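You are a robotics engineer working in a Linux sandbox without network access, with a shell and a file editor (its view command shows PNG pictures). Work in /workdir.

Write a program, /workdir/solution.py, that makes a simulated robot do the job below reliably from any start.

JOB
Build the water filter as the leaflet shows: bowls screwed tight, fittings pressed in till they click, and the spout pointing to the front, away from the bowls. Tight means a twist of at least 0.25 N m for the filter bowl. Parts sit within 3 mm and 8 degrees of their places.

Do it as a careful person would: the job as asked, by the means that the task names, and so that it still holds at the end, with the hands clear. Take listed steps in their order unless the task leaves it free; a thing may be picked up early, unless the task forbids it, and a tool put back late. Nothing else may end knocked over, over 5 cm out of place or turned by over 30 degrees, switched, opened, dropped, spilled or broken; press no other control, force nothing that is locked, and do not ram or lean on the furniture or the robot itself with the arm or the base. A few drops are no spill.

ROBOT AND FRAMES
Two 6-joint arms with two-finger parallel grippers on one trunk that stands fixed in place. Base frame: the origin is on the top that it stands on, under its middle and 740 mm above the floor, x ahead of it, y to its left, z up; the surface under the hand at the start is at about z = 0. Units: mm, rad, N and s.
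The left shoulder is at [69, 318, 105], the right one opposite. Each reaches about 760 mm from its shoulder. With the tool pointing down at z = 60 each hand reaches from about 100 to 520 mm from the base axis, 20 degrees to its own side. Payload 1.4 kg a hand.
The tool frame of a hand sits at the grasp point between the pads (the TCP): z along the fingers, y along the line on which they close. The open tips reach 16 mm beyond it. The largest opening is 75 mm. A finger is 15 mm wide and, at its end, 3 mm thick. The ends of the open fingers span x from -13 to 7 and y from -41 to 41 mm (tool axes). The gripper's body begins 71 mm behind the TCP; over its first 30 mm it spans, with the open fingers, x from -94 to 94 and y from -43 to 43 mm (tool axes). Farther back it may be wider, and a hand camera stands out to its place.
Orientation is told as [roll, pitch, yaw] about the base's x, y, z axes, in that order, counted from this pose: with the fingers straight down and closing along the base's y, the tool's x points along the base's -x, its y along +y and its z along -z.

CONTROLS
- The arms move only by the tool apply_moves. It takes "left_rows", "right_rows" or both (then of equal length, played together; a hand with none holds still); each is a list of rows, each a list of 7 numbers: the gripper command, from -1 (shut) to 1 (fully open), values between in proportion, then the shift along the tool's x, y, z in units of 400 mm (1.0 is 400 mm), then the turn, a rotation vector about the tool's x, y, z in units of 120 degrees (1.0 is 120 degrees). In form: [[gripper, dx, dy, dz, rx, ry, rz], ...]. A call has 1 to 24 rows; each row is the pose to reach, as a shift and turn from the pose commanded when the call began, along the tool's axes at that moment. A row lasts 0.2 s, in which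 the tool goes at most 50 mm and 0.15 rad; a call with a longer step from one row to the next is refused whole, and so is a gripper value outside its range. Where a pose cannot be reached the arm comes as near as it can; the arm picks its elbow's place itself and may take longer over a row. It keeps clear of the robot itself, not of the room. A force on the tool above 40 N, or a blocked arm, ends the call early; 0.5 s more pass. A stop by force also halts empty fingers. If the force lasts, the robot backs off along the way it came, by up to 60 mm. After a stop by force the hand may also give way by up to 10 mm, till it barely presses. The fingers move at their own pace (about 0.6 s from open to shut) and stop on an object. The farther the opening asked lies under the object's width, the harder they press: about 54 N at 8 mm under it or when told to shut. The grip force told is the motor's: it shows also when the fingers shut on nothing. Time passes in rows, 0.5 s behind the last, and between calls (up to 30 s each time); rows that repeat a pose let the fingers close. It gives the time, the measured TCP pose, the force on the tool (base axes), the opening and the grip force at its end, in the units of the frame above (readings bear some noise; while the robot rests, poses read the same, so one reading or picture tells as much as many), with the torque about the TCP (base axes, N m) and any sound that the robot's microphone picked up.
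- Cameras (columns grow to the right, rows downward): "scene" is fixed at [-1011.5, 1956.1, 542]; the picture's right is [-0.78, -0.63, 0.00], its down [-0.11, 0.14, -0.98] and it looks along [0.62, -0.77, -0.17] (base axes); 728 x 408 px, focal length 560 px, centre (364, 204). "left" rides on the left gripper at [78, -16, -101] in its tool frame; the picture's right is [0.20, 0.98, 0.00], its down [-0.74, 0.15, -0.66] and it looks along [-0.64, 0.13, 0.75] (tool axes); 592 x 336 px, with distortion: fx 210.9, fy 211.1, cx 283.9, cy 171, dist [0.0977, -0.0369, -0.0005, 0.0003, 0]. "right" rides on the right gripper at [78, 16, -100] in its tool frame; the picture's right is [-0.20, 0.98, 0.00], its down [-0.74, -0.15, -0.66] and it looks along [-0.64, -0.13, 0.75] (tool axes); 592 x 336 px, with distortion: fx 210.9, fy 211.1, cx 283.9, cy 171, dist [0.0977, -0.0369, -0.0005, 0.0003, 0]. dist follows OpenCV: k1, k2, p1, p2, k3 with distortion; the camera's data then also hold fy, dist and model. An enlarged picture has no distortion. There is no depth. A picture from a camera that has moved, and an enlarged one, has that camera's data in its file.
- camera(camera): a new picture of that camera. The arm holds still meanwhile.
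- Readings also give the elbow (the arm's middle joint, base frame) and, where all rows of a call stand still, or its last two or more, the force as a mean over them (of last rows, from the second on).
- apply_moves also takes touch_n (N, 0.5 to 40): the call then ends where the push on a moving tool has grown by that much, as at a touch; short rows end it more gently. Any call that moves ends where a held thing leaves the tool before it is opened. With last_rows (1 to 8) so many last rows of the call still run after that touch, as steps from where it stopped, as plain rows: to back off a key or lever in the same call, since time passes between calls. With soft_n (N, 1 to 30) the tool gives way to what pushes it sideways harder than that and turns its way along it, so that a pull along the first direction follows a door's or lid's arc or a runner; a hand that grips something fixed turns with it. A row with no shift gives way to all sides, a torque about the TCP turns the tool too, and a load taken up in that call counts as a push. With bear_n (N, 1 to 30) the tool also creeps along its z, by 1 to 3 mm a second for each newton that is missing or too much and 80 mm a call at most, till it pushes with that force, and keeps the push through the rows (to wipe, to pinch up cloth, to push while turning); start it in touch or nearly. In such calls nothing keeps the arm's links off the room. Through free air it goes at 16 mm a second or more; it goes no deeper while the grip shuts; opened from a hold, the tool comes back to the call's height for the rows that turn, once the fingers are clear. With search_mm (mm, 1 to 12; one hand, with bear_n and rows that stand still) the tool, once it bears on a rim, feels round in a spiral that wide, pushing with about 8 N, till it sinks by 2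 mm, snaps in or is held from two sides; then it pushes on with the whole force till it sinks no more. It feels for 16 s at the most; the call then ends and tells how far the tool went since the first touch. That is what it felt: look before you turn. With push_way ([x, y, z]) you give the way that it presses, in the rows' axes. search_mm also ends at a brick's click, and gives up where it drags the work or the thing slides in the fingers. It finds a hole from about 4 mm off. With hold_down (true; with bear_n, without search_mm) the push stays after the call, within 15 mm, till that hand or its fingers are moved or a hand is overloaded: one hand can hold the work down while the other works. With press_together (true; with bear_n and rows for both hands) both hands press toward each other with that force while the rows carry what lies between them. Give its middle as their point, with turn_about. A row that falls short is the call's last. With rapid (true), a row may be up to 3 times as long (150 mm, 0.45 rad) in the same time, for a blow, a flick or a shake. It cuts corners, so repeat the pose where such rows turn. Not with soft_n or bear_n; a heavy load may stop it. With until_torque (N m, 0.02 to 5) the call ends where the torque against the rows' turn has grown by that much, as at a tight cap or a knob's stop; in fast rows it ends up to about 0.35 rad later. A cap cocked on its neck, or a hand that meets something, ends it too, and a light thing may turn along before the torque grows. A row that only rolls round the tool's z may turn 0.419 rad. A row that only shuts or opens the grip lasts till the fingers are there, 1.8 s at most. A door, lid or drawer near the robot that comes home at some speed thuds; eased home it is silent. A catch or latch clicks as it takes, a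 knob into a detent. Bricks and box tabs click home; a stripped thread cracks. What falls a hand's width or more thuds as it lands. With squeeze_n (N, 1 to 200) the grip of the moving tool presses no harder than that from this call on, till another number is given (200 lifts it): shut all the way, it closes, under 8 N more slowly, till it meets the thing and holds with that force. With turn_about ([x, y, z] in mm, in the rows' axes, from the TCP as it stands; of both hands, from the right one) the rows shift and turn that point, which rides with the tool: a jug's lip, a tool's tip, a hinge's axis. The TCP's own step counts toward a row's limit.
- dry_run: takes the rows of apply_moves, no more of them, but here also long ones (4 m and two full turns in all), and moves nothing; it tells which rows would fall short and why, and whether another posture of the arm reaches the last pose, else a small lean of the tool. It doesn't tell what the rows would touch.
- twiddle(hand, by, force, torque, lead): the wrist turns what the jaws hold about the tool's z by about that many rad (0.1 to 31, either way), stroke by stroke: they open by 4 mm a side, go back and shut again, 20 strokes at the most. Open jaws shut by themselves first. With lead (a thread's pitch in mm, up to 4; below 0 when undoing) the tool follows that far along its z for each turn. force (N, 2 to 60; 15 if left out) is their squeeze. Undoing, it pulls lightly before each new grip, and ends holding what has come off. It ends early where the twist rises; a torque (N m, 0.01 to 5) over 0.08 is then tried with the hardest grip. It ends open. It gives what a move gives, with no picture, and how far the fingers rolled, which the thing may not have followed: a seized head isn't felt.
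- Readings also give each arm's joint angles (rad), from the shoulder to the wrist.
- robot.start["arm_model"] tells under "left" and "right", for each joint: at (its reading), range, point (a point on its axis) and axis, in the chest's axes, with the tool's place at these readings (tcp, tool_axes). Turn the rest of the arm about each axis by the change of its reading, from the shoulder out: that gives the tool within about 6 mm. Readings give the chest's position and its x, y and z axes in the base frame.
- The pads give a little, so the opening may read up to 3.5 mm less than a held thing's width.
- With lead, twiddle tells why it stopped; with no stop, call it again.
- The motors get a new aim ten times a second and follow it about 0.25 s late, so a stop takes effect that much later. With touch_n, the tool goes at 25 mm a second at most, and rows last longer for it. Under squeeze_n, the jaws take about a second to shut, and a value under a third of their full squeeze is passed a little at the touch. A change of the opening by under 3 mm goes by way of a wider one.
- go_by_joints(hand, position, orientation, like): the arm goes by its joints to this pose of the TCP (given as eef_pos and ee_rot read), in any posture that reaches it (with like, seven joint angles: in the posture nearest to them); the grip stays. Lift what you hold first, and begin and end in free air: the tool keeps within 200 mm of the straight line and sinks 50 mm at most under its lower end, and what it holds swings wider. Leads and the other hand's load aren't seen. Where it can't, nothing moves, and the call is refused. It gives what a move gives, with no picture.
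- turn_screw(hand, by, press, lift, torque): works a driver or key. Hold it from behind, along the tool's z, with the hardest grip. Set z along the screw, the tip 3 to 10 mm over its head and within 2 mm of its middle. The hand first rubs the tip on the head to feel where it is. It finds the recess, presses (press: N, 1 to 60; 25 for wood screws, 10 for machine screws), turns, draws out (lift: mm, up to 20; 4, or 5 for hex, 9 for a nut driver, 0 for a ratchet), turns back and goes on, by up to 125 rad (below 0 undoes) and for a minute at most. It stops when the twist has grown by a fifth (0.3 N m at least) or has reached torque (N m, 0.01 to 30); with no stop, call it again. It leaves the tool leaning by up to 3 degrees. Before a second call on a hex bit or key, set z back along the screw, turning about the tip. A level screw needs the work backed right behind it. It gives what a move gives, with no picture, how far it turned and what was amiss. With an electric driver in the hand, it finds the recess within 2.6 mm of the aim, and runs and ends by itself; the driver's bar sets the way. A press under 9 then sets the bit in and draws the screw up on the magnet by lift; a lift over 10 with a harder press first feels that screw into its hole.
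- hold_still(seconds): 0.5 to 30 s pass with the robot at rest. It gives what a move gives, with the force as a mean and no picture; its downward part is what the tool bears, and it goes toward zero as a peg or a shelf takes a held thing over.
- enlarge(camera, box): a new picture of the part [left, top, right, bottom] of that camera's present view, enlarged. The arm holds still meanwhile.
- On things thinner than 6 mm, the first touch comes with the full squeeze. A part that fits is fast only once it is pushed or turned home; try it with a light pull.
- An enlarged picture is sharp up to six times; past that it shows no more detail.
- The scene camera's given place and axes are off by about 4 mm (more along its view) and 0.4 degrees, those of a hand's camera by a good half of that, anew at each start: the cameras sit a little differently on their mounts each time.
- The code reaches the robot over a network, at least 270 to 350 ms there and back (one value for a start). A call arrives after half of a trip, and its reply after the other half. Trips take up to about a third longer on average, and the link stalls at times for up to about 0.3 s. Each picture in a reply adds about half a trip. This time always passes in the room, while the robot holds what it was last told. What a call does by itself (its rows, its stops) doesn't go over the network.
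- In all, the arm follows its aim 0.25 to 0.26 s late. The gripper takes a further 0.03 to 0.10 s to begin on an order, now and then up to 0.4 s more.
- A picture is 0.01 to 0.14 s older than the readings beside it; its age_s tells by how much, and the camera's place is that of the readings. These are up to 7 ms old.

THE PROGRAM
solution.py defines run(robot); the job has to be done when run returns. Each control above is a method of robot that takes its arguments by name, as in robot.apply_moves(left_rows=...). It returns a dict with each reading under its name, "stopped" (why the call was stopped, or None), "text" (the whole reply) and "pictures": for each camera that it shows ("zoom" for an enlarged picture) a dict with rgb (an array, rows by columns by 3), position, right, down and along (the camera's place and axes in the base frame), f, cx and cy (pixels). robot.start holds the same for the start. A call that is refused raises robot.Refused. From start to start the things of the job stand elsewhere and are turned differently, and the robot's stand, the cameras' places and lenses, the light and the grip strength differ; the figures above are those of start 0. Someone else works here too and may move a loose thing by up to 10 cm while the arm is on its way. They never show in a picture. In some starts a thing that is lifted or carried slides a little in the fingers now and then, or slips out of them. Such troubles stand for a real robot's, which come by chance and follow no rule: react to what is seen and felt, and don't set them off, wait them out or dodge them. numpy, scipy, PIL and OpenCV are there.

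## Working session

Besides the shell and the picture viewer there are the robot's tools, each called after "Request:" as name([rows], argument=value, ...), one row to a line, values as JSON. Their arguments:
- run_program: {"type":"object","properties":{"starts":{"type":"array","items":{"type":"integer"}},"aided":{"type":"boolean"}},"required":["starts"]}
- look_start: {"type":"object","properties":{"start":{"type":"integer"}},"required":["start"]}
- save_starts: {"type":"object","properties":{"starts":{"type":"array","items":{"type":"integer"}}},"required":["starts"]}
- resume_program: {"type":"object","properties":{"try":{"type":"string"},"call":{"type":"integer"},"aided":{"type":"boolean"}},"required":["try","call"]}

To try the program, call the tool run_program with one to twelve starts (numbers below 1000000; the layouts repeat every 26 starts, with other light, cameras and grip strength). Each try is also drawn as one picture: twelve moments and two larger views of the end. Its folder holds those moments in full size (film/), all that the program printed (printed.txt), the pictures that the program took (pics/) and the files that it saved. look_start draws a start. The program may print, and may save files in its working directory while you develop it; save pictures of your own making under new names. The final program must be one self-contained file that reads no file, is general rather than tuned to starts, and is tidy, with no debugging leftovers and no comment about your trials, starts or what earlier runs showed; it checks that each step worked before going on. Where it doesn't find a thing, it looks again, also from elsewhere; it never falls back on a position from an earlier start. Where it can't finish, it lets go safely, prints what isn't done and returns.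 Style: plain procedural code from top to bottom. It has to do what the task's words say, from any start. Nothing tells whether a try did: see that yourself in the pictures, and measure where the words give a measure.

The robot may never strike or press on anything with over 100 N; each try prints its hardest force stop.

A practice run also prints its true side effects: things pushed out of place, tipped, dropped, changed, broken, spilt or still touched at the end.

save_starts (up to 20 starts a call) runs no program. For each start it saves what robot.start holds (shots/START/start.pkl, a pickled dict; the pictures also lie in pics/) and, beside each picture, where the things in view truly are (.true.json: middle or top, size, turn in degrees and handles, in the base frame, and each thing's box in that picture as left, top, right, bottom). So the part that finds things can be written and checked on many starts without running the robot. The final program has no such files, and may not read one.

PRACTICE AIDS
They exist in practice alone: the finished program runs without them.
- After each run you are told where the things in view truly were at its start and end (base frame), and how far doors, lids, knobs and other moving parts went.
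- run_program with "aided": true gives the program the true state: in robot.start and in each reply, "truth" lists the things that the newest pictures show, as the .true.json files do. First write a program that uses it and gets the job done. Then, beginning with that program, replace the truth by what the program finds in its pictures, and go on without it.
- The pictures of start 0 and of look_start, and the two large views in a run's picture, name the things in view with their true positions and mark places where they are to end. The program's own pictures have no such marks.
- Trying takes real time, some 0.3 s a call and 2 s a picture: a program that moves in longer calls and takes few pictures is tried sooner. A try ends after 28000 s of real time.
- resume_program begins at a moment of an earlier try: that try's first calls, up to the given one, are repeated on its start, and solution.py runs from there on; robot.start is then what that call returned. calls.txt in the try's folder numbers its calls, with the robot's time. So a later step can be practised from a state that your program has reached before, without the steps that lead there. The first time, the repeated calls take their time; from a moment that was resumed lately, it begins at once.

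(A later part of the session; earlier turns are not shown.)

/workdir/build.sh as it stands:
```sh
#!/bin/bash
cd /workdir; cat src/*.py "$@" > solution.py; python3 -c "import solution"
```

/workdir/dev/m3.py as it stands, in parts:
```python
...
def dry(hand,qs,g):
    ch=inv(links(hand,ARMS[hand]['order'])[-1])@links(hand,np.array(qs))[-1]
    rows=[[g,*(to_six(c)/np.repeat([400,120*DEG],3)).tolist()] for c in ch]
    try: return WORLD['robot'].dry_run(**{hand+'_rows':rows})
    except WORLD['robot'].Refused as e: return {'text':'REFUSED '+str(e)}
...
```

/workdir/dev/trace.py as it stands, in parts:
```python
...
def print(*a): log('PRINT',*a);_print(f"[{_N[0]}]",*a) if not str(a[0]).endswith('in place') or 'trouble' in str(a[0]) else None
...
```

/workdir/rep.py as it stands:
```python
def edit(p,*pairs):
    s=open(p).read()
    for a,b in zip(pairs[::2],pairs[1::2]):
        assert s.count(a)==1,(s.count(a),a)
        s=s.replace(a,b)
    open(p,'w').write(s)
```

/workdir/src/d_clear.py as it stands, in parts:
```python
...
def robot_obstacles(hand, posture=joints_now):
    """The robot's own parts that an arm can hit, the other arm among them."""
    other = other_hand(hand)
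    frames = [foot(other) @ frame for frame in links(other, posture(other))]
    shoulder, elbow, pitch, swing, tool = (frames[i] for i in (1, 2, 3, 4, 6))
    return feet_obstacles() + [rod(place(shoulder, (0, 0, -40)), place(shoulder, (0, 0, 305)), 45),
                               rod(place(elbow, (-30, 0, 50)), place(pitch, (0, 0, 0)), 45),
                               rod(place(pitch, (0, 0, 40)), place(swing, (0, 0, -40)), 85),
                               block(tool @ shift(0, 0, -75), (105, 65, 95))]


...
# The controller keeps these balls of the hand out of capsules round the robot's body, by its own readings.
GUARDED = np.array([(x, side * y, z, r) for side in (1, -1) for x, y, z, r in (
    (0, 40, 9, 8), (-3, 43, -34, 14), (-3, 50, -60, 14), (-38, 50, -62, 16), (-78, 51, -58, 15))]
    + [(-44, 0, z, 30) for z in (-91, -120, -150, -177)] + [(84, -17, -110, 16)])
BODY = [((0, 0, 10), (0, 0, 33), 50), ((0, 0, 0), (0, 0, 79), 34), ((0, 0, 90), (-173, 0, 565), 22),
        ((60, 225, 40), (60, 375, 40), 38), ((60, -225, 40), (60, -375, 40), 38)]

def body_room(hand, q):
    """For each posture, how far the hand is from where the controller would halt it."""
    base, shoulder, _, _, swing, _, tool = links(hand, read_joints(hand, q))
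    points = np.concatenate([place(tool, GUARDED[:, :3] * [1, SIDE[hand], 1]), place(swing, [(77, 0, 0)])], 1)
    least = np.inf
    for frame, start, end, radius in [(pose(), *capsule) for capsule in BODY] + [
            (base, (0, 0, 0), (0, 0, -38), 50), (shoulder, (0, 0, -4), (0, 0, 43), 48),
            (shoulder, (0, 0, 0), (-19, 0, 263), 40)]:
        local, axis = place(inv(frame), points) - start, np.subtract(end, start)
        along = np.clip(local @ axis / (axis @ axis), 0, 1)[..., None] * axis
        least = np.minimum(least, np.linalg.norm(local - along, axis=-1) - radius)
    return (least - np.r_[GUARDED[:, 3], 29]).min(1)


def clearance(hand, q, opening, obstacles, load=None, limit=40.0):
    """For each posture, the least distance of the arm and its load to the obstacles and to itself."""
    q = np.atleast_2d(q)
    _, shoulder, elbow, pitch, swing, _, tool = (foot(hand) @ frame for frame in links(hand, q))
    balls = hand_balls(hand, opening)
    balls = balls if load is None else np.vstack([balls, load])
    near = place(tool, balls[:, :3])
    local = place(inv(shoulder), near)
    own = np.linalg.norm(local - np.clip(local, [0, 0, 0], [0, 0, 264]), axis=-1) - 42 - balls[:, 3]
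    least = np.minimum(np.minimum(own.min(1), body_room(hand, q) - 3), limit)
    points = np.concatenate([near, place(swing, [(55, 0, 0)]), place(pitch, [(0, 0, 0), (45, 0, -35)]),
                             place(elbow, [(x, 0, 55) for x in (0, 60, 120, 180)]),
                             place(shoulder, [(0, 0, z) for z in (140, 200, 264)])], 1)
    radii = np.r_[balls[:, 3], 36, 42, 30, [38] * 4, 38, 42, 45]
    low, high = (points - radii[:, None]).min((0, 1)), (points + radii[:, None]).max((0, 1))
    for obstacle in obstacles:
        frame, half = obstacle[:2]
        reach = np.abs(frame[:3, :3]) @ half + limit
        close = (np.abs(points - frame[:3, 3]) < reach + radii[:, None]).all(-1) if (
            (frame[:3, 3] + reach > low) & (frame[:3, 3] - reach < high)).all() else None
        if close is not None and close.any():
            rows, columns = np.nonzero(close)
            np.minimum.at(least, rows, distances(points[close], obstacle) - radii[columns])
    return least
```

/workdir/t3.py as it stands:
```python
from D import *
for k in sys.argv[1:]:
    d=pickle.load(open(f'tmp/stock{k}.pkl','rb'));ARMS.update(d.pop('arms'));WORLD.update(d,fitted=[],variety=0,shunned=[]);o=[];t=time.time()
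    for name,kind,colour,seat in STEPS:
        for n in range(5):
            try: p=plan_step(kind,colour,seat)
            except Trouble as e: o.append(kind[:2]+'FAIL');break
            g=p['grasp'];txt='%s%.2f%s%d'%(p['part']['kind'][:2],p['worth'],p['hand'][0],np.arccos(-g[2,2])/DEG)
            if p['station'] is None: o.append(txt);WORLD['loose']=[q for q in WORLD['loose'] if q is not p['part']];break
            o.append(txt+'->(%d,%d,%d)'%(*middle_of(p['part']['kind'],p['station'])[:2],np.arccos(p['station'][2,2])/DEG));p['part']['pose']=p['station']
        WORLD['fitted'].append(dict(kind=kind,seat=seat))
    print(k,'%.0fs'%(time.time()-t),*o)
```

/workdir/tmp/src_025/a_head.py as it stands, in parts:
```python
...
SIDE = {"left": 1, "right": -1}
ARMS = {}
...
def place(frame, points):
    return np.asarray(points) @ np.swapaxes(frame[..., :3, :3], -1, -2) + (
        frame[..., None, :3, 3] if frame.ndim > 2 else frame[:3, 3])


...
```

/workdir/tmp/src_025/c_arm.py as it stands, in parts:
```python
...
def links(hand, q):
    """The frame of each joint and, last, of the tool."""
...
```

```bash
cd /workdir && cat src/h_find.py; cat rep.py tr.sh vw.py D.py; cat t8.py
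```

```text
# ---------------------------------------------------------------- finding things
# The pictures are laid onto level planes. What really is at a plane's height comes out sharp there.

CELL = 2.0
LYING = about(1, np.pi / 2)
# The ways in which each kind can rest: its pose over the spot, and in how many headings to try it.
RESTS = {
    "knob": [(pose(), 1), (shift(0, 0, 33) @ DOWN, 1), (shift(-22, 0, 13) @ LYING, 24)],
    "nipple": [(pose(), 1), (shift(0, 0, 46) @ DOWN, 1), (shift(-23, 0, 11.5) @ LYING @ about(1, 4 * DEG), 24)],
    "ring": [(shift(0, 0, z), 1) for z in (20, 8, 0)],
    "cartridge": [(pose(), 1), (shift(-42, 0, 18) @ LYING, 36)],
    "bowl": [(pose(), 1), (shift(0, 0, 107) @ DOWN, 1), (shift(-53, 0, 27.3) @ LYING, 36)],
    "spout": [(shift(0, 0, 7), 24)] + [(shift(-65, 0, 15) @ about(1, 94.5 * DEG) @ about(2, a), 48) for a in (0, np.pi)],
}


def chart(views, low, high):
    """An area of the table, with the pictures that show it."""
    xs, ys = (np.arange(a, b, CELL) for a, b in zip(low, high))
    return {"views": [(view, view_camera(view)) for view in views], "planes": {},
            "spots": np.stack(np.meshgrid(xs, ys, indexing="ij"), -1)}


def sights(area, points):
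    """For each picture: where a grid of points lies in it, and how much it counts there."""
    for view, camera in area["views"]:
        local = place(inv(camera), points).astype(np.float32)
        far, pixels = np.linalg.norm(local, axis=-1), to_pixels(view, local)
        weight = (cv2.erode(pick(view["open"], pixels), np.ones((3, 3))) * (local[..., 2] > 30)
                  * np.clip(300 / far, 0, 1) ** 2 * np.clip((camera[2, 3] - points[..., 2]) / far, 0, 1) ** 3)
        yield view, pixels, weight[..., None]


def vote(area, height, colour):
    """The share of the pictures that show a colour at each spot of a plane."""
    votes, total = 0, 0.03
    for view, pixels, weight in sights(area, np.insert(area["spots"], 2, height, axis=-1)):
        votes = votes + weight[..., 0] * pick(colour_map(view["smooth"], view["grey"], colour), pixels)
        total = total + weight[..., 0]
    return votes / total


def lay_out(area, points):
    """At a grid of points: the edges that the pictures agree on (as doubled angles), and their mean colour."""
    edges, colour, total = 0, 0, 0.03
    for view, pixels, weight in sights(area, points):
        smooth = pick(view["smooth"], pixels)
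        tone = tone_of(smooth)
        dx, dy = cv2.Sobel(tone, -1, 0, 1) / 8, cv2.Sobel(tone, -1, 1, 0) / 8
        doubled = np.stack([(dx * dx - dy * dy).sum(2), 2 * (dx * dy).sum(2)], -1)
        edges = edges + weight * doubled / (np.linalg.norm(doubled, axis=-1, keepdims=True) + 0.06 ** 2)
        colour, total = colour + weight * (smooth / view["grey"]), total + weight
    return (edges / total).astype(np.float32), ((colour + 0.03) / total).astype(np.float32)


def level(area, height, what):
    """One layer of the plane at a height, in per cent: a colour's map, or a component (0, 1) of the edges."""
    height, planes = 6.5 * round(height / 6.5), area["planes"]
    if height not in planes:
        edges, colour = lay_out(area, np.insert(area["spots"], 2, height, axis=-1))
        planes[height] = {k: np.rint(100 * edges[..., k]).astype(np.int8) for k in (0, 1)}
        planes[height]["rgb"] = np.rint(100 * np.minimum(colour, 2.5)).astype(np.uint8)
    if what not in planes[height]:
        planes[height][what] = np.rint(100 * colour_map(planes[height]["rgb"], 100, what)).astype(np.int8)
    return planes[height][what]


def gather(area, points, what, weights):
    """For each spot, the weighted mean of a layer at these points round it."""
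    size = area["spots"].shape[:2]
    total = np.zeros(size, np.float32)
    for (x, y, z), weight in zip(points, weights):
        to, source = zip(*((slice(max(-k, 0), n - max(k, 0)), slice(max(k, 0), n + min(k, 0)))
                           for k, n in zip((round(x / CELL), round(y / CELL)), size)))
        total[to] += np.float32(0.01 * weight / len(points)) * level(area, z, what)[source]
    return total


def thin_out(count, most):
    return np.unique(np.linspace(0, count - 1, most).astype(int))


def top_marks(shape):
    """Seen from above: points and directions of a shape's edges, and points on its surface."""
    points, directions = outline(shape, np.array([0.1, 0, 3000]), 4000)
    keep = np.abs(directions[:, 2]) < 0.7
    keep = np.nonzero(keep)[0][thin_out(keep.sum(), 60)]
    axes = [np.arange(points[:, k].min(), points[:, k].max(), 1.5) for k in (0, 1)] + [np.arange(145, -1, -2.0)]
    grid = np.stack(np.meshgrid(*axes, indexing="ij"), -1)
    inside = np.any([is_inside(body, place(inv(at), grid)) for body, at in shape], 0)
    i, j = np.nonzero(ndimage.binary_erosion(inside.any(2), np.ones((2, 2))))
    surface = grid[i, j, inside[i, j].argmax(1)]
    return points[keep], directions[keep], surface[thin_out(len(surface), 24)]


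def candidates(area, kind, colour, floor=0.0):
    """The best matches for a part, in every way that it can rest: (score, pose), best first."""
    found = []
    for rest, headings in RESTS[kind]:
        rest = shift(0, 0, floor) @ rest
        points, directions, surface = top_marks(moved(rest, SHAPES[kind]))
        lengthwise = np.abs(directions[:, 0]) > np.abs(directions[:, 1])
        best, best_turn = 0, 0
        for turn in np.arange(headings) * 2 * np.pi / headings:
            score = gather(area, place(about(2, turn), surface), colour, np.ones(len(surface)))
            for group in (lengthwise, ~lengthwise):
                turned = place(about(2, turn), points[group])
                doubled = 2 * (np.arctan2(directions[group, 1], directions[group, 0]) + turn)
                agreement = gather(area, turned, 0, -np.cos(doubled)) + gather(area, turned, 1, -np.sin(doubled))
                score *= np.sqrt(np.maximum(agreement, 0))
            best, best_turn = np.maximum(best, score), np.where(score > best, turn, best_turn)
        for i, j in zip(*np.nonzero((best == ndimage.maximum_filter(best, 11)) & (best > 0.08))):
            found.append((best[i, j], shift(*area["spots"][i, j], 0) @ about(2, best_turn[i, j]) @ rest))
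    return sorted(found, key=lambda match: -match[0])


def middle_of(kind, frame):
    return place(frame, np.mean([HULLS[kind][0][0], HULLS[kind][-1][1]], 0))


def upended(kind, frame):
    return frame @ shift(0, 0, HULLS[kind][-1][1][2]) @ DOWN


def fit_part(views, kind, frame, doubt, search=3.0, hiders=()):
    """As fit, with the doubt along and about the room's axes, round the part's middle."""
    middle = pose(place=middle_of(kind, frame))
    result = fit(views, moved(inv(middle) @ frame, SHAPES[kind]), middle, doubt, search, hiders)
    return dict(result, pose=result["pose"] @ inv(middle) @ frame)


def best_fit(views, kind, guesses, doubt, search, hiders=()):
    """Fits a part from one guess after another, till one fits well. Gives the best result."""
    best = None
    for frame in guesses:
        for reach in (search, 1.4):
            result = fit_part(views, kind, frame, doubt, reach, hiders)
            frame = result["pose"]
        if best is None or result["score"] > best["score"] + 0.04:
            best = result
        if best["score"] > 0.62:
            break
    return best


def best_views(area, point, count=5):
    worth = []
    for view, camera in area["views"]:
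        local = place(inv(camera), point + 15 * np.vstack([np.eye(3), -np.eye(3)]))
        worth.append(pick(view["open"], to_pixels(view, local)).mean() * view["f"] / np.linalg.norm(local[0]))
    return [area["views"][k][0] for k in np.argsort(worth)[::-1][:count] if worth[k] > 0.3 * max(worth)]


def is_free(kind, frame, others, slack):
    """Whether a part at this pose would leave the other things their room."""
    balls = part_balls(kind, frame)
    return all((distances(balls[:, :3], obstacle) - balls[:, 3]).min() > -slack for obstacle in others)


def solid_things(skip=None):
    """The base and what is on it, the loose parts, and the robot's feet."""
    return feet_obstacles() + base_obstacles() + [piece for part in WORLD["loose"] if part is not skip
                                                  for piece in part_rods(part["kind"], part["pose"])]


def best_match(area, kind, matches):
    """Of the matches that stand free, the one whose outline fits best: (worth, pose). A match counts less
    where a close look has failed before."""
    best, things = (0.0, None), solid_things()
    rings = [rod(part["pose"][:3, 3] - [0, 0, 30], part["pose"][:3, 3] + [0, 0, 10], 34)
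             for part in WORLD["loose"] if part["kind"] == "ring"]
    free = (match for match in matches if is_free(kind, match[1], things + rings, 5))
    for score, frame in itertools.islice(free, 10):
        middle = middle_of(kind, frame)
        score *= 0.6 ** sum(np.linalg.norm(middle - spot) < 15 for spot in WORLD["doubted"])
        if score > 1.4 * best[0]:
            views = best_views(area, middle, 4)
            frame = fit_part(views, kind, frame, (4, 4, 2, 0.02, 0.02, 0.15))["pose"]
            singly = [fit_part([view], kind, frame, (3, 3, 1, 0.01, 0.01, 0.02), 2.5, things) for view in views]
            share = sum(one["score"] * one["count"] for one in singly) / (sum(one["count"] for one in singly) + 20)
            best = max(best, (score * share ** 1.5 * (1 if frame[2, 2] > 0.9 else 0.9), frame), key=lambda match: match[0])
    return best


def find_racks(area):
    """Wooden boards and the pegs that stand in them, as blocks. The rings' board is left to ring_stand."""
    blocks, away = [], np.ones(area["spots"].shape[:2], bool)
    for part in WORLD["loose"]:
        if part["kind"] == "ring":
            away &= np.linalg.norm(area["spots"] - part["pose"][:2, 3], axis=-1) > 58
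    for colour, heights, top, share, least in (("wood", (13,), 19, 0.55, 400), ("yellow", (26, 59), 96, 0.3, 8),
                                               ("purple", (33, 85), 117, 0.25, 8)):
        mask = away & (np.min([vote(area, height, colour) for height in heights], 0) > share)
        count, labels = cv2.connectedComponents(ndimage.binary_opening(mask, np.ones((3, 3))).astype(np.uint8))
        for spots in (area["spots"][labels == k] for k in range(1, count)):
            if len(spots) >= least:
                (x, y), size, angle = cv2.minAreaRect(spots.astype(np.float32))
                half = (max(size[0] / 2, 9), max(size[1] / 2, 9), top)
                blocks.append(block(shift(x, y, 0) @ about(2, angle * DEG), half))
    return [fixture for fixture in blocks if fixture[1][2] < 20
            or all(is_free(part["kind"], part["pose"], [fixture], 8) for part in WORLD["loose"])]


def ring_stand(area, ring):
    """A ring waits on a bar across a board. The bar's edges show through it and tell its direction."""
    grid = np.stack(np.meshgrid(np.arange(-14, 15, 1.5), np.arange(-14, 15, 1.5), 4, indexing="ij"), -1)[:, :, 0]
    doubled = lay_out(area, grid + ring[:3, 3])[0].mean((0, 1))
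    frame = shift(*ring[:2, 3], 0) @ about(2, np.arctan2(-doubled[1], -doubled[0]) / 2)
    return [block(frame, (34, 8, 21)), block(frame, (34, 45, 9))] if 13 < ring[2, 3] < 27 else []


def find_leaflets(area):
    """The leaflets lean back on their stands: their print comes out sharp on the right sloping plane."""
    slope, width, feet = about(1, 30 * DEG), 430, np.arange(450, 640, 8)
    up, across = np.meshgrid(np.arange(10, 170, 3.0), np.arange(-750, 750, 3.0), indexing="ij")
    sheet = place(slope, np.stack([0 * up, across, up], -1))
    sharp = np.array([(lay_out(area, sheet + [x, 0, 0])[0] ** 2).sum(-1).mean(0) for x in feet])
    sharp = ndimage.uniform_filter1d(sharp, width // 3, axis=1, mode="constant")
    blocks, least = [], 0.3 * sharp.max()
    while sharp.max() > least:
        i, j = np.unravel_index(sharp.argmax(), sharp.shape)
        stands = [block(shift(x, across[0, j], 0) @ slope @ shift(60, 0, 155), (62, width / 2 + 5, 165)) for x in feet[i:]]
        blocks += [stand for stand in stands
                   if all(is_free(part["kind"], part["pose"], [stand], 3) for part in WORLD["loose"])][:1]
        sharp[:, np.abs(across[0] - across[0, j]) < width + 40] = 0
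    return blocks


def find_clutter(area):
    """The spots of the table that show something other than a part, or that weren't seen."""
    edges = np.hypot(0.01 * level(area, 6, 0), 0.01 * level(area, 6, 1))
    busy = ndimage.binary_opening((edges > 0.35) | (vote(area, 0, "grey") < 0.3), np.ones((2, 2)))
    spots = np.insert(area["spots"][busy], 2, 5, axis=-1)
    for part in WORLD["loose"]:
        for piece in part_rods(part["kind"], part["pose"]):
            spots = spots[distances(spots, piece) > 25]
    return spots[::5, :2]


def missing_parts():
    """Kind and colour of each part that is still to be fitted and whose place isn't known, large ones first."""
    wanted = [step[1:3] for step in STEPS[len(WORLD["fitted"]):]]
    for part in WORLD["loose"] + [arm["held"] for arm in ARMS.values() if arm["held"]]:
        wanted.remove((part["kind"], part["colour"]))
    return sorted(wanted, key=lambda want: ("bowl", "cartridge", "ring", "knob", "nipple", "spout").index(want[0]))


def find_parts(area, least, on_deck=False):
    """Enters the missing parts that an area shows, on the table and, if asked, on the base's deck."""
    matches = {}
    for kind, colour in missing_parts():
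        if (kind, colour) not in matches:
            found = candidates(area, kind, colour)
            for match in candidates(area, kind, colour, DECK) if on_deck else ():
                if (np.abs(place(inv(WORLD["base"]), middle_of(kind, match[1]))[:2]) < (155, 60)).all():
                    found.append(match)
            matches[kind, colour] = sorted(found, key=lambda match: -match[0])
        worth, frame = best_match(area, kind, matches[kind, colour])
        if worth > least:
            WORLD["loose"].append({"kind": kind, "colour": colour, "pose": frame, "worth": worth})
            WORLD["fixtures"] += ring_stand(area, frame) if kind == "ring" else []


def take_stock(views):
    """Enters every missing part that pictures of the whole table show; the first time, the fixtures too."""
    area, first = chart(views, (-40, -340), (660, 700)), WORLD["clutter"] is None
    if first:
        WORLD["fixtures"] = []
    find_parts(area, 0.04, not first)
    if first:
        WORLD["fixtures"] += find_racks(area) + find_leaflets(area)
        WORLD["clutter"] = find_clutter(area)


def edit(p,*pairs):
    s=open(p).read()
    for a,b in zip(pairs[::2],pairs[1::2]):
        assert s.count(a)==1,(s.count(a),a)
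        s=s.replace(a,b)
    open(p,'w').write(s)
#!/bin/bash
# tr.sh run from to [full]
f=$(ls -d runs/$1*/trace.txt|head -1)
awk -v a=${2:-0} -v b=${3:-99999} '/^  #/{n=substr($1,2)+0} n>=a && n<=b' $f | if [ -z "$4" ]; then grep -v "^    fit\|^  #.* \(enlarge\|camera\)\|^  #[0-9]* t=.*g=[0-9.-]*$\|^travel\|^measure_\|^look_at_part\|^settle\|^withdraw\|^push\|^let_go\|^find_parts"; else grep -v "enlarge\|camera\|^measure_"; fi | cut -c1-${W:-230} | sed -e 's/ M=\[[^]]*\]//' -e 's/apply //' -e 's/ g=[0-9.-]*//' -e 's/ t=[0-9]*//' -e 's/, /,/g' -e 's/ cpu.*//' -e 's/\.0\([],]\)/\1/g' -e 's/; the commanded.*//'
# vw.py run n1 n2 ... : overlays of the best fits
from D import *
run=sys.argv[1];imgs=[]
for n in sys.argv[2:]:
    v=load_view(run,n);img=v['rgb'].copy();f=glob.glob(f'/workdir/runs/{run}*/views/f{n}.pkl')
    if f:
        for c,(sh,fr,s) in zip([(255,255,0),(0,255,255),(0,255,0)],pickle.load(open(f[0],'rb')).values()): img=overlay(v,sh,fr,img,colour=c)
    cv2.putText(img,n,(5,20),0,0.7,(255,0,255),2);imgs.append(img)
save_grid('tmp/v.png',imgs,2 if len(imgs)<=6 else 3)
import glob as _g
for _f in sorted(_g.glob('/workdir/src/*.py'))+['/workdir/dev/common.py']:
    exec(compile(open(_f).read(),_f,'exec'))
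from D import *
import re,collections
for h in SIDE: ARMS[h]={'error':np.zeros(24),'play':np.zeros(6),'read':np.array([.9*SIDE[h],-.2,1.3,1,0,0])}
def data():
    ok=[];bad=[];C=collections.Counter()
    for f in sorted(glob.glob('runs/027_*/dry.pkl')):
        rd,w,out=pickle.load(open(f,'rb'))
        for hand,path,g,t in out:
            s=SIDE[hand]
            if 'REFUSED' in t: C['ref']+=1;continue
            rv=np.array([to_six(c)[3:] for c in inv(links(hand,rd[hand])[-1])@links(hand,path)[-1]])
            if np.linalg.norm(rv,axis=1).max()>2.85: C['wrap']+=1;continue
            m=re.search(r'short: row ([\d, ]+) \(row (\d+): ([^;]*); short by ([\d.]+)',t)
            k=int(m[2])-1 if m else 24;C[m[3][:28] if m else 'ok']+=1
            ok+=[(s,g,*q) for q in path[max(k-4,0):k]]
            if m: bad.append((s,g,*path[k],float(m[4]),1 if 'body' in m[3] else 2 if 'other' in m[3] else 0,k))
    return np.array(ok),np.array(bad),C
if __name__=='__main__':
    ok,bad,C=data();print(C,len(ok),len(bad))
    for kind in (1,2,0):
      for s,hand in((1,'left'),(-1,'right')):
        b=bad[(bad[:,0]==s)&(bad[:,9]==kind)];c=clearance(hand,b[:,2:8],75,robot_obstacles(hand),limit=99)
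        print(kind,hand,len(b),np.percentile(c,[5,25,50,75,90,95,99,100]))
    for s,hand in((1,'left'),(-1,'right')):
        b=ok[ok[:,0]==s];print(np.percentile(clearance(hand,b[:,2:8],75,robot_obstacles(hand),limit=99),[0,1,5,25,50]))
```

```bash
cd /workdir && python3 - <<'E'
from rep import edit
edit('src/d_clear.py',
'''GUARDED = np.array([(x, side * y, z, r) for side in (1, -1) for x, y, z, r in (
    (0, 40, 9, 8), (-3, 43, -34, 14), (-3, 50, -60, 14), (-38, 50, -62, 16), (-78, 51, -58, 15))]
    + [(-44, 0, z, 30) for z in (-91, -120, -150, -177)] + [(84, -17, -110, 16)])
''','''GUARDED_FINGER = np.array([(0, 2.5, 9, 8), (-3, 5.5, -34, 14), (-3, 12.5, -60, 14), (-38, 12.5, -62, 16), (-78, 13.5, -58, 15)])
GUARDED_PALM = np.array([(-44, 0, z, 30) for z in (-91, -120, -150, -177)] + [(84, -17, -110, 16)])
''',
'def body_room(hand, q):','def body_room(hand, q, opening):',
'''    points = np.concatenate([place(tool, GUARDED[:, :3] * [1, SIDE[hand], 1]), place(swing, [(77, 0, 0)])], 1)
''','''    finger = GUARDED_FINGER + [0, opening / 2, 0, 0]
    balls = np.vstack([finger, finger * [1, -1, 1, 1], GUARDED_PALM * [1, SIDE[hand], 1, 1]])
    points = np.concatenate([place(tool, balls[:, :3]), place(swing, [(77, 0, 0)])], 1)
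''',
'np.r_[GUARDED[:, 3], 29]','np.r_[balls[:, 3], 29]',
'body_room(hand, q) - 3','body_room(hand, q, opening) - 3')
E
cat > t13.py <<'E'
from t8 import *
ok=[];bad=[];C=collections.Counter()
for f in sorted(glob.glob('runs/030_*/dry.pkl')):
    rd,w,out=pickle.load(open(f,'rb'))
    print(rd)
    for hand,path,g,t in out:
        m=re.search(r'short: row ([\d, ]+) \(row (\d+): ([^;]*); short by ([\d.]+)',t)
        if m and 'other' in m[3]:
            k=int(m[2])-1
            for h in SIDE: ARMS[h]['read']=rd[h]
            c=clearance(hand,path[k],33,robot_obstacles(hand),limit=99)[0]
            bad.append((c,SIDE[hand],*links(hand,path[k])[-1][:3,3]))
bad=np.array(bad);print(np.percentile(bad[:,0],[5,25,50,75,90,95,100]));print(bad[np.argsort(-bad[:,0])[:15]].round())
E
python3 t13.py; time python3 t3.py 0 1 2 3 4 9 12 14 22 25
```

```text
{'left': array([ 0.9, -0.2,  1.3,  1. ,  0. ,  0. ]), 'right': array([-0.9, -0.2,  1.3,  1. ,  0. ,  0. ])}
{'left': array([ 0.9, -0.2,  1.3,  1. ,  0. ,  0. ]), 'right': array([-0.9, -0.2,  1.3,  1. , -0. ,  0. ])}
[-28.4 -10.3  -3.9   2.9  11.1  14.3  22.7]
[[  23.    1.  116. -177.  158.]
 [  22.    1.  188. -178.  165.]
 [  18.   -1.  117.  176.  137.]
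 [  18.    1.   64. -171.  139.]
 [  18.    1.   75. -191.  134.]
 [  16.    1.   73. -166.  153.]
 [  15.    1.   89. -175.  103.]
 [  14.    1.  125. -154.  155.]
 [  14.    1.  119. -252.   96.]
 [  14.    1.  166. -192.  149.]
 [  13.   -1.   89.  164.  154.]
 [  13.    1.  186. -220.  148.]
 [  13.    1.  117. -211.  139.]
 [  12.   -1.   99.  158.  130.]
 [  12.   -1.   97.  144.  128.]]
0 13s ni0.74l12 kn0.40l17 kn0.82l19 ri0.66l12 ri0.66l12 ri0.66l12 ca0.82l19 ca0.82l19 ca0.82l19 bo0.55l35 bo0.38l35 bo0.36l35 sp0.28l39->(396,181,0) sp0.74l27
1 8s ni0.74l12 kn0.82l19 kn0.82l19 ri0.66l12 ri0.66l19 ri0.56l19 ca0.81l27 ca0.81l27 ca0.78l27 bo0.55l42 bo0.26l42 bo0.46r65 sp0.72r27
2 7s ni0.70r27 kn0.81l19 kn0.82l19 ri0.66l19 ri0.66l19 ri0.66l12 ca0.81l27 ca0.81l27 ca0.81l27 bo0.40r50 bo0.51l42 bo0.45l57 sp0.76l27
3 16s ni0.73l12 kn0.82l19 kn0.82r19 ri0.66l12 ri0.66l12 ri0.56l12 ca0.82l19 ca0.82l19 ca0.81r27 bo0.54l50 bo0.42r50 bo0.56r50 sp0.11r62->(278,-57,0) sp0.65r35
4 9s ni0.36r50 kn0.82r19 kn0.82l19 ri0.66l12 ri0.66l12 ri0.66l12 ca0.81l27 ca0.82l19 ca0.82l19 bo0.58r42 bo0.52l42 bo0.54l42 sp0.76l27
9 17s ni0.74l12 kn0.82l19 kn0.82r19 ri0.66l12 ri0.66l12 ri0.66l19 ca0.81l27 ca0.82l19 ca0.81l27 bo0.57l50 bo0.38r57 bo0.58r42 sp0.21r62->(313,-52,0) sp0.63r35
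12 14s ni0.62l42 kn0.72r42 kn0.81r27 ri0.66l19 ri0.66l19 ri0.66r19 ca0.81l27 ca0.80l27 ca0.81l27 bo0.55l42 bo0.30l42 bo0.53r72 sp0.21l72->(313,37,0) sp0.62l42
14 12s ni0.74l12 kn0.17l130->(169,597,90) kn0.34l65 kn0.82l19 ri0.66l12 ri0.66l12 ri0.66l12 ca0.82l19 ca0.82l19 ca0.80l27 bo0.55l42 bo0.36l35 bo0.40r72 sp0.30r42
22 7s ni0.70l27 kn0.82l19 kn0.66l50 ri0.66l19 ri0.66l12 ri0.64l27 ca0.81l27 ca0.81l27 ca0.81l27 bo0.52r50 bo0.42l35 bo0.36l42 sp0.76l27
25 20s ni0.59l12 kn0.17l17 bo0.42r35->(135,75,0) kn0.34l42 ri0.66l12 ri0.66l12 ri0.60l12 ca0.81l27 ca0.81l27 ca0.81l27 bo0.53l42 bo0.33l42 bo0.34l35 sp0.31r42->(296,171,0) sp0.50l42
real	2m2.616s
user	1m59.534s
sys	0m3.239s
```

```bash
cd /workdir; ls shots; ls runs
```

```text
0
1
10
11
12
13
14
15
16
17
18
2
20
21
22
23
24
25
26
27
3
4
5
6
7
8
9
002_start1
004_start23
005_start12
006_start1
006_start2
007_start22
007_start9
008_start7
009_start7
010_start0
010_start1
011_start0
011_start1
011_start12
011_start14
011_start2
011_start22
011_start25
011_start3
011_start4
011_start9
012_start1
013_start1
014_start1
015_start1
016_start1
017_start1
018_start1
019_start1
020_start1
021_start1
022_start1
023_start3
024_start14
025_start1
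025_start14
025_start2
025_start25
025_start3
025_start5
026_start1
027_start1
027_start25
027_start3
028_start14
029_start14
030_start1
030_start3
```

```bash
cd /workdir && python3 - <<'E'
from rep import edit
edit('src/d_clear.py',
'place(shoulder, (0, 0, 305)), 45),','place(shoulder, (0, 0, 305)), 55),',
'place(pitch, (0, 0, 0)), 45),','place(pitch, (0, 0, 0)), 55),')
E
python3 t13.py | head -4; ./build.sh dev/trace.py; free -m
```

```text
{'left': array([ 0.9, -0.2,  1.3,  1. ,  0. ,  0. ]), 'right': array([-0.9, -0.2,  1.3,  1. ,  0. ,  0. ])}
{'left': array([ 0.9, -0.2,  1.3,  1. ,  0. ,  0. ]), 'right': array([-0.9, -0.2,  1.3,  1. , -0. ,  0. ])}
[-38.4 -19.7 -13.4  -6.5   1.9   4.3  12.7]
[[  13.    1.  116. -177.  158.]
               total        used        free      shared  buff/cache   available
Mem:            3984         402        3501          13         308        3581
Swap:              0           0           0
```

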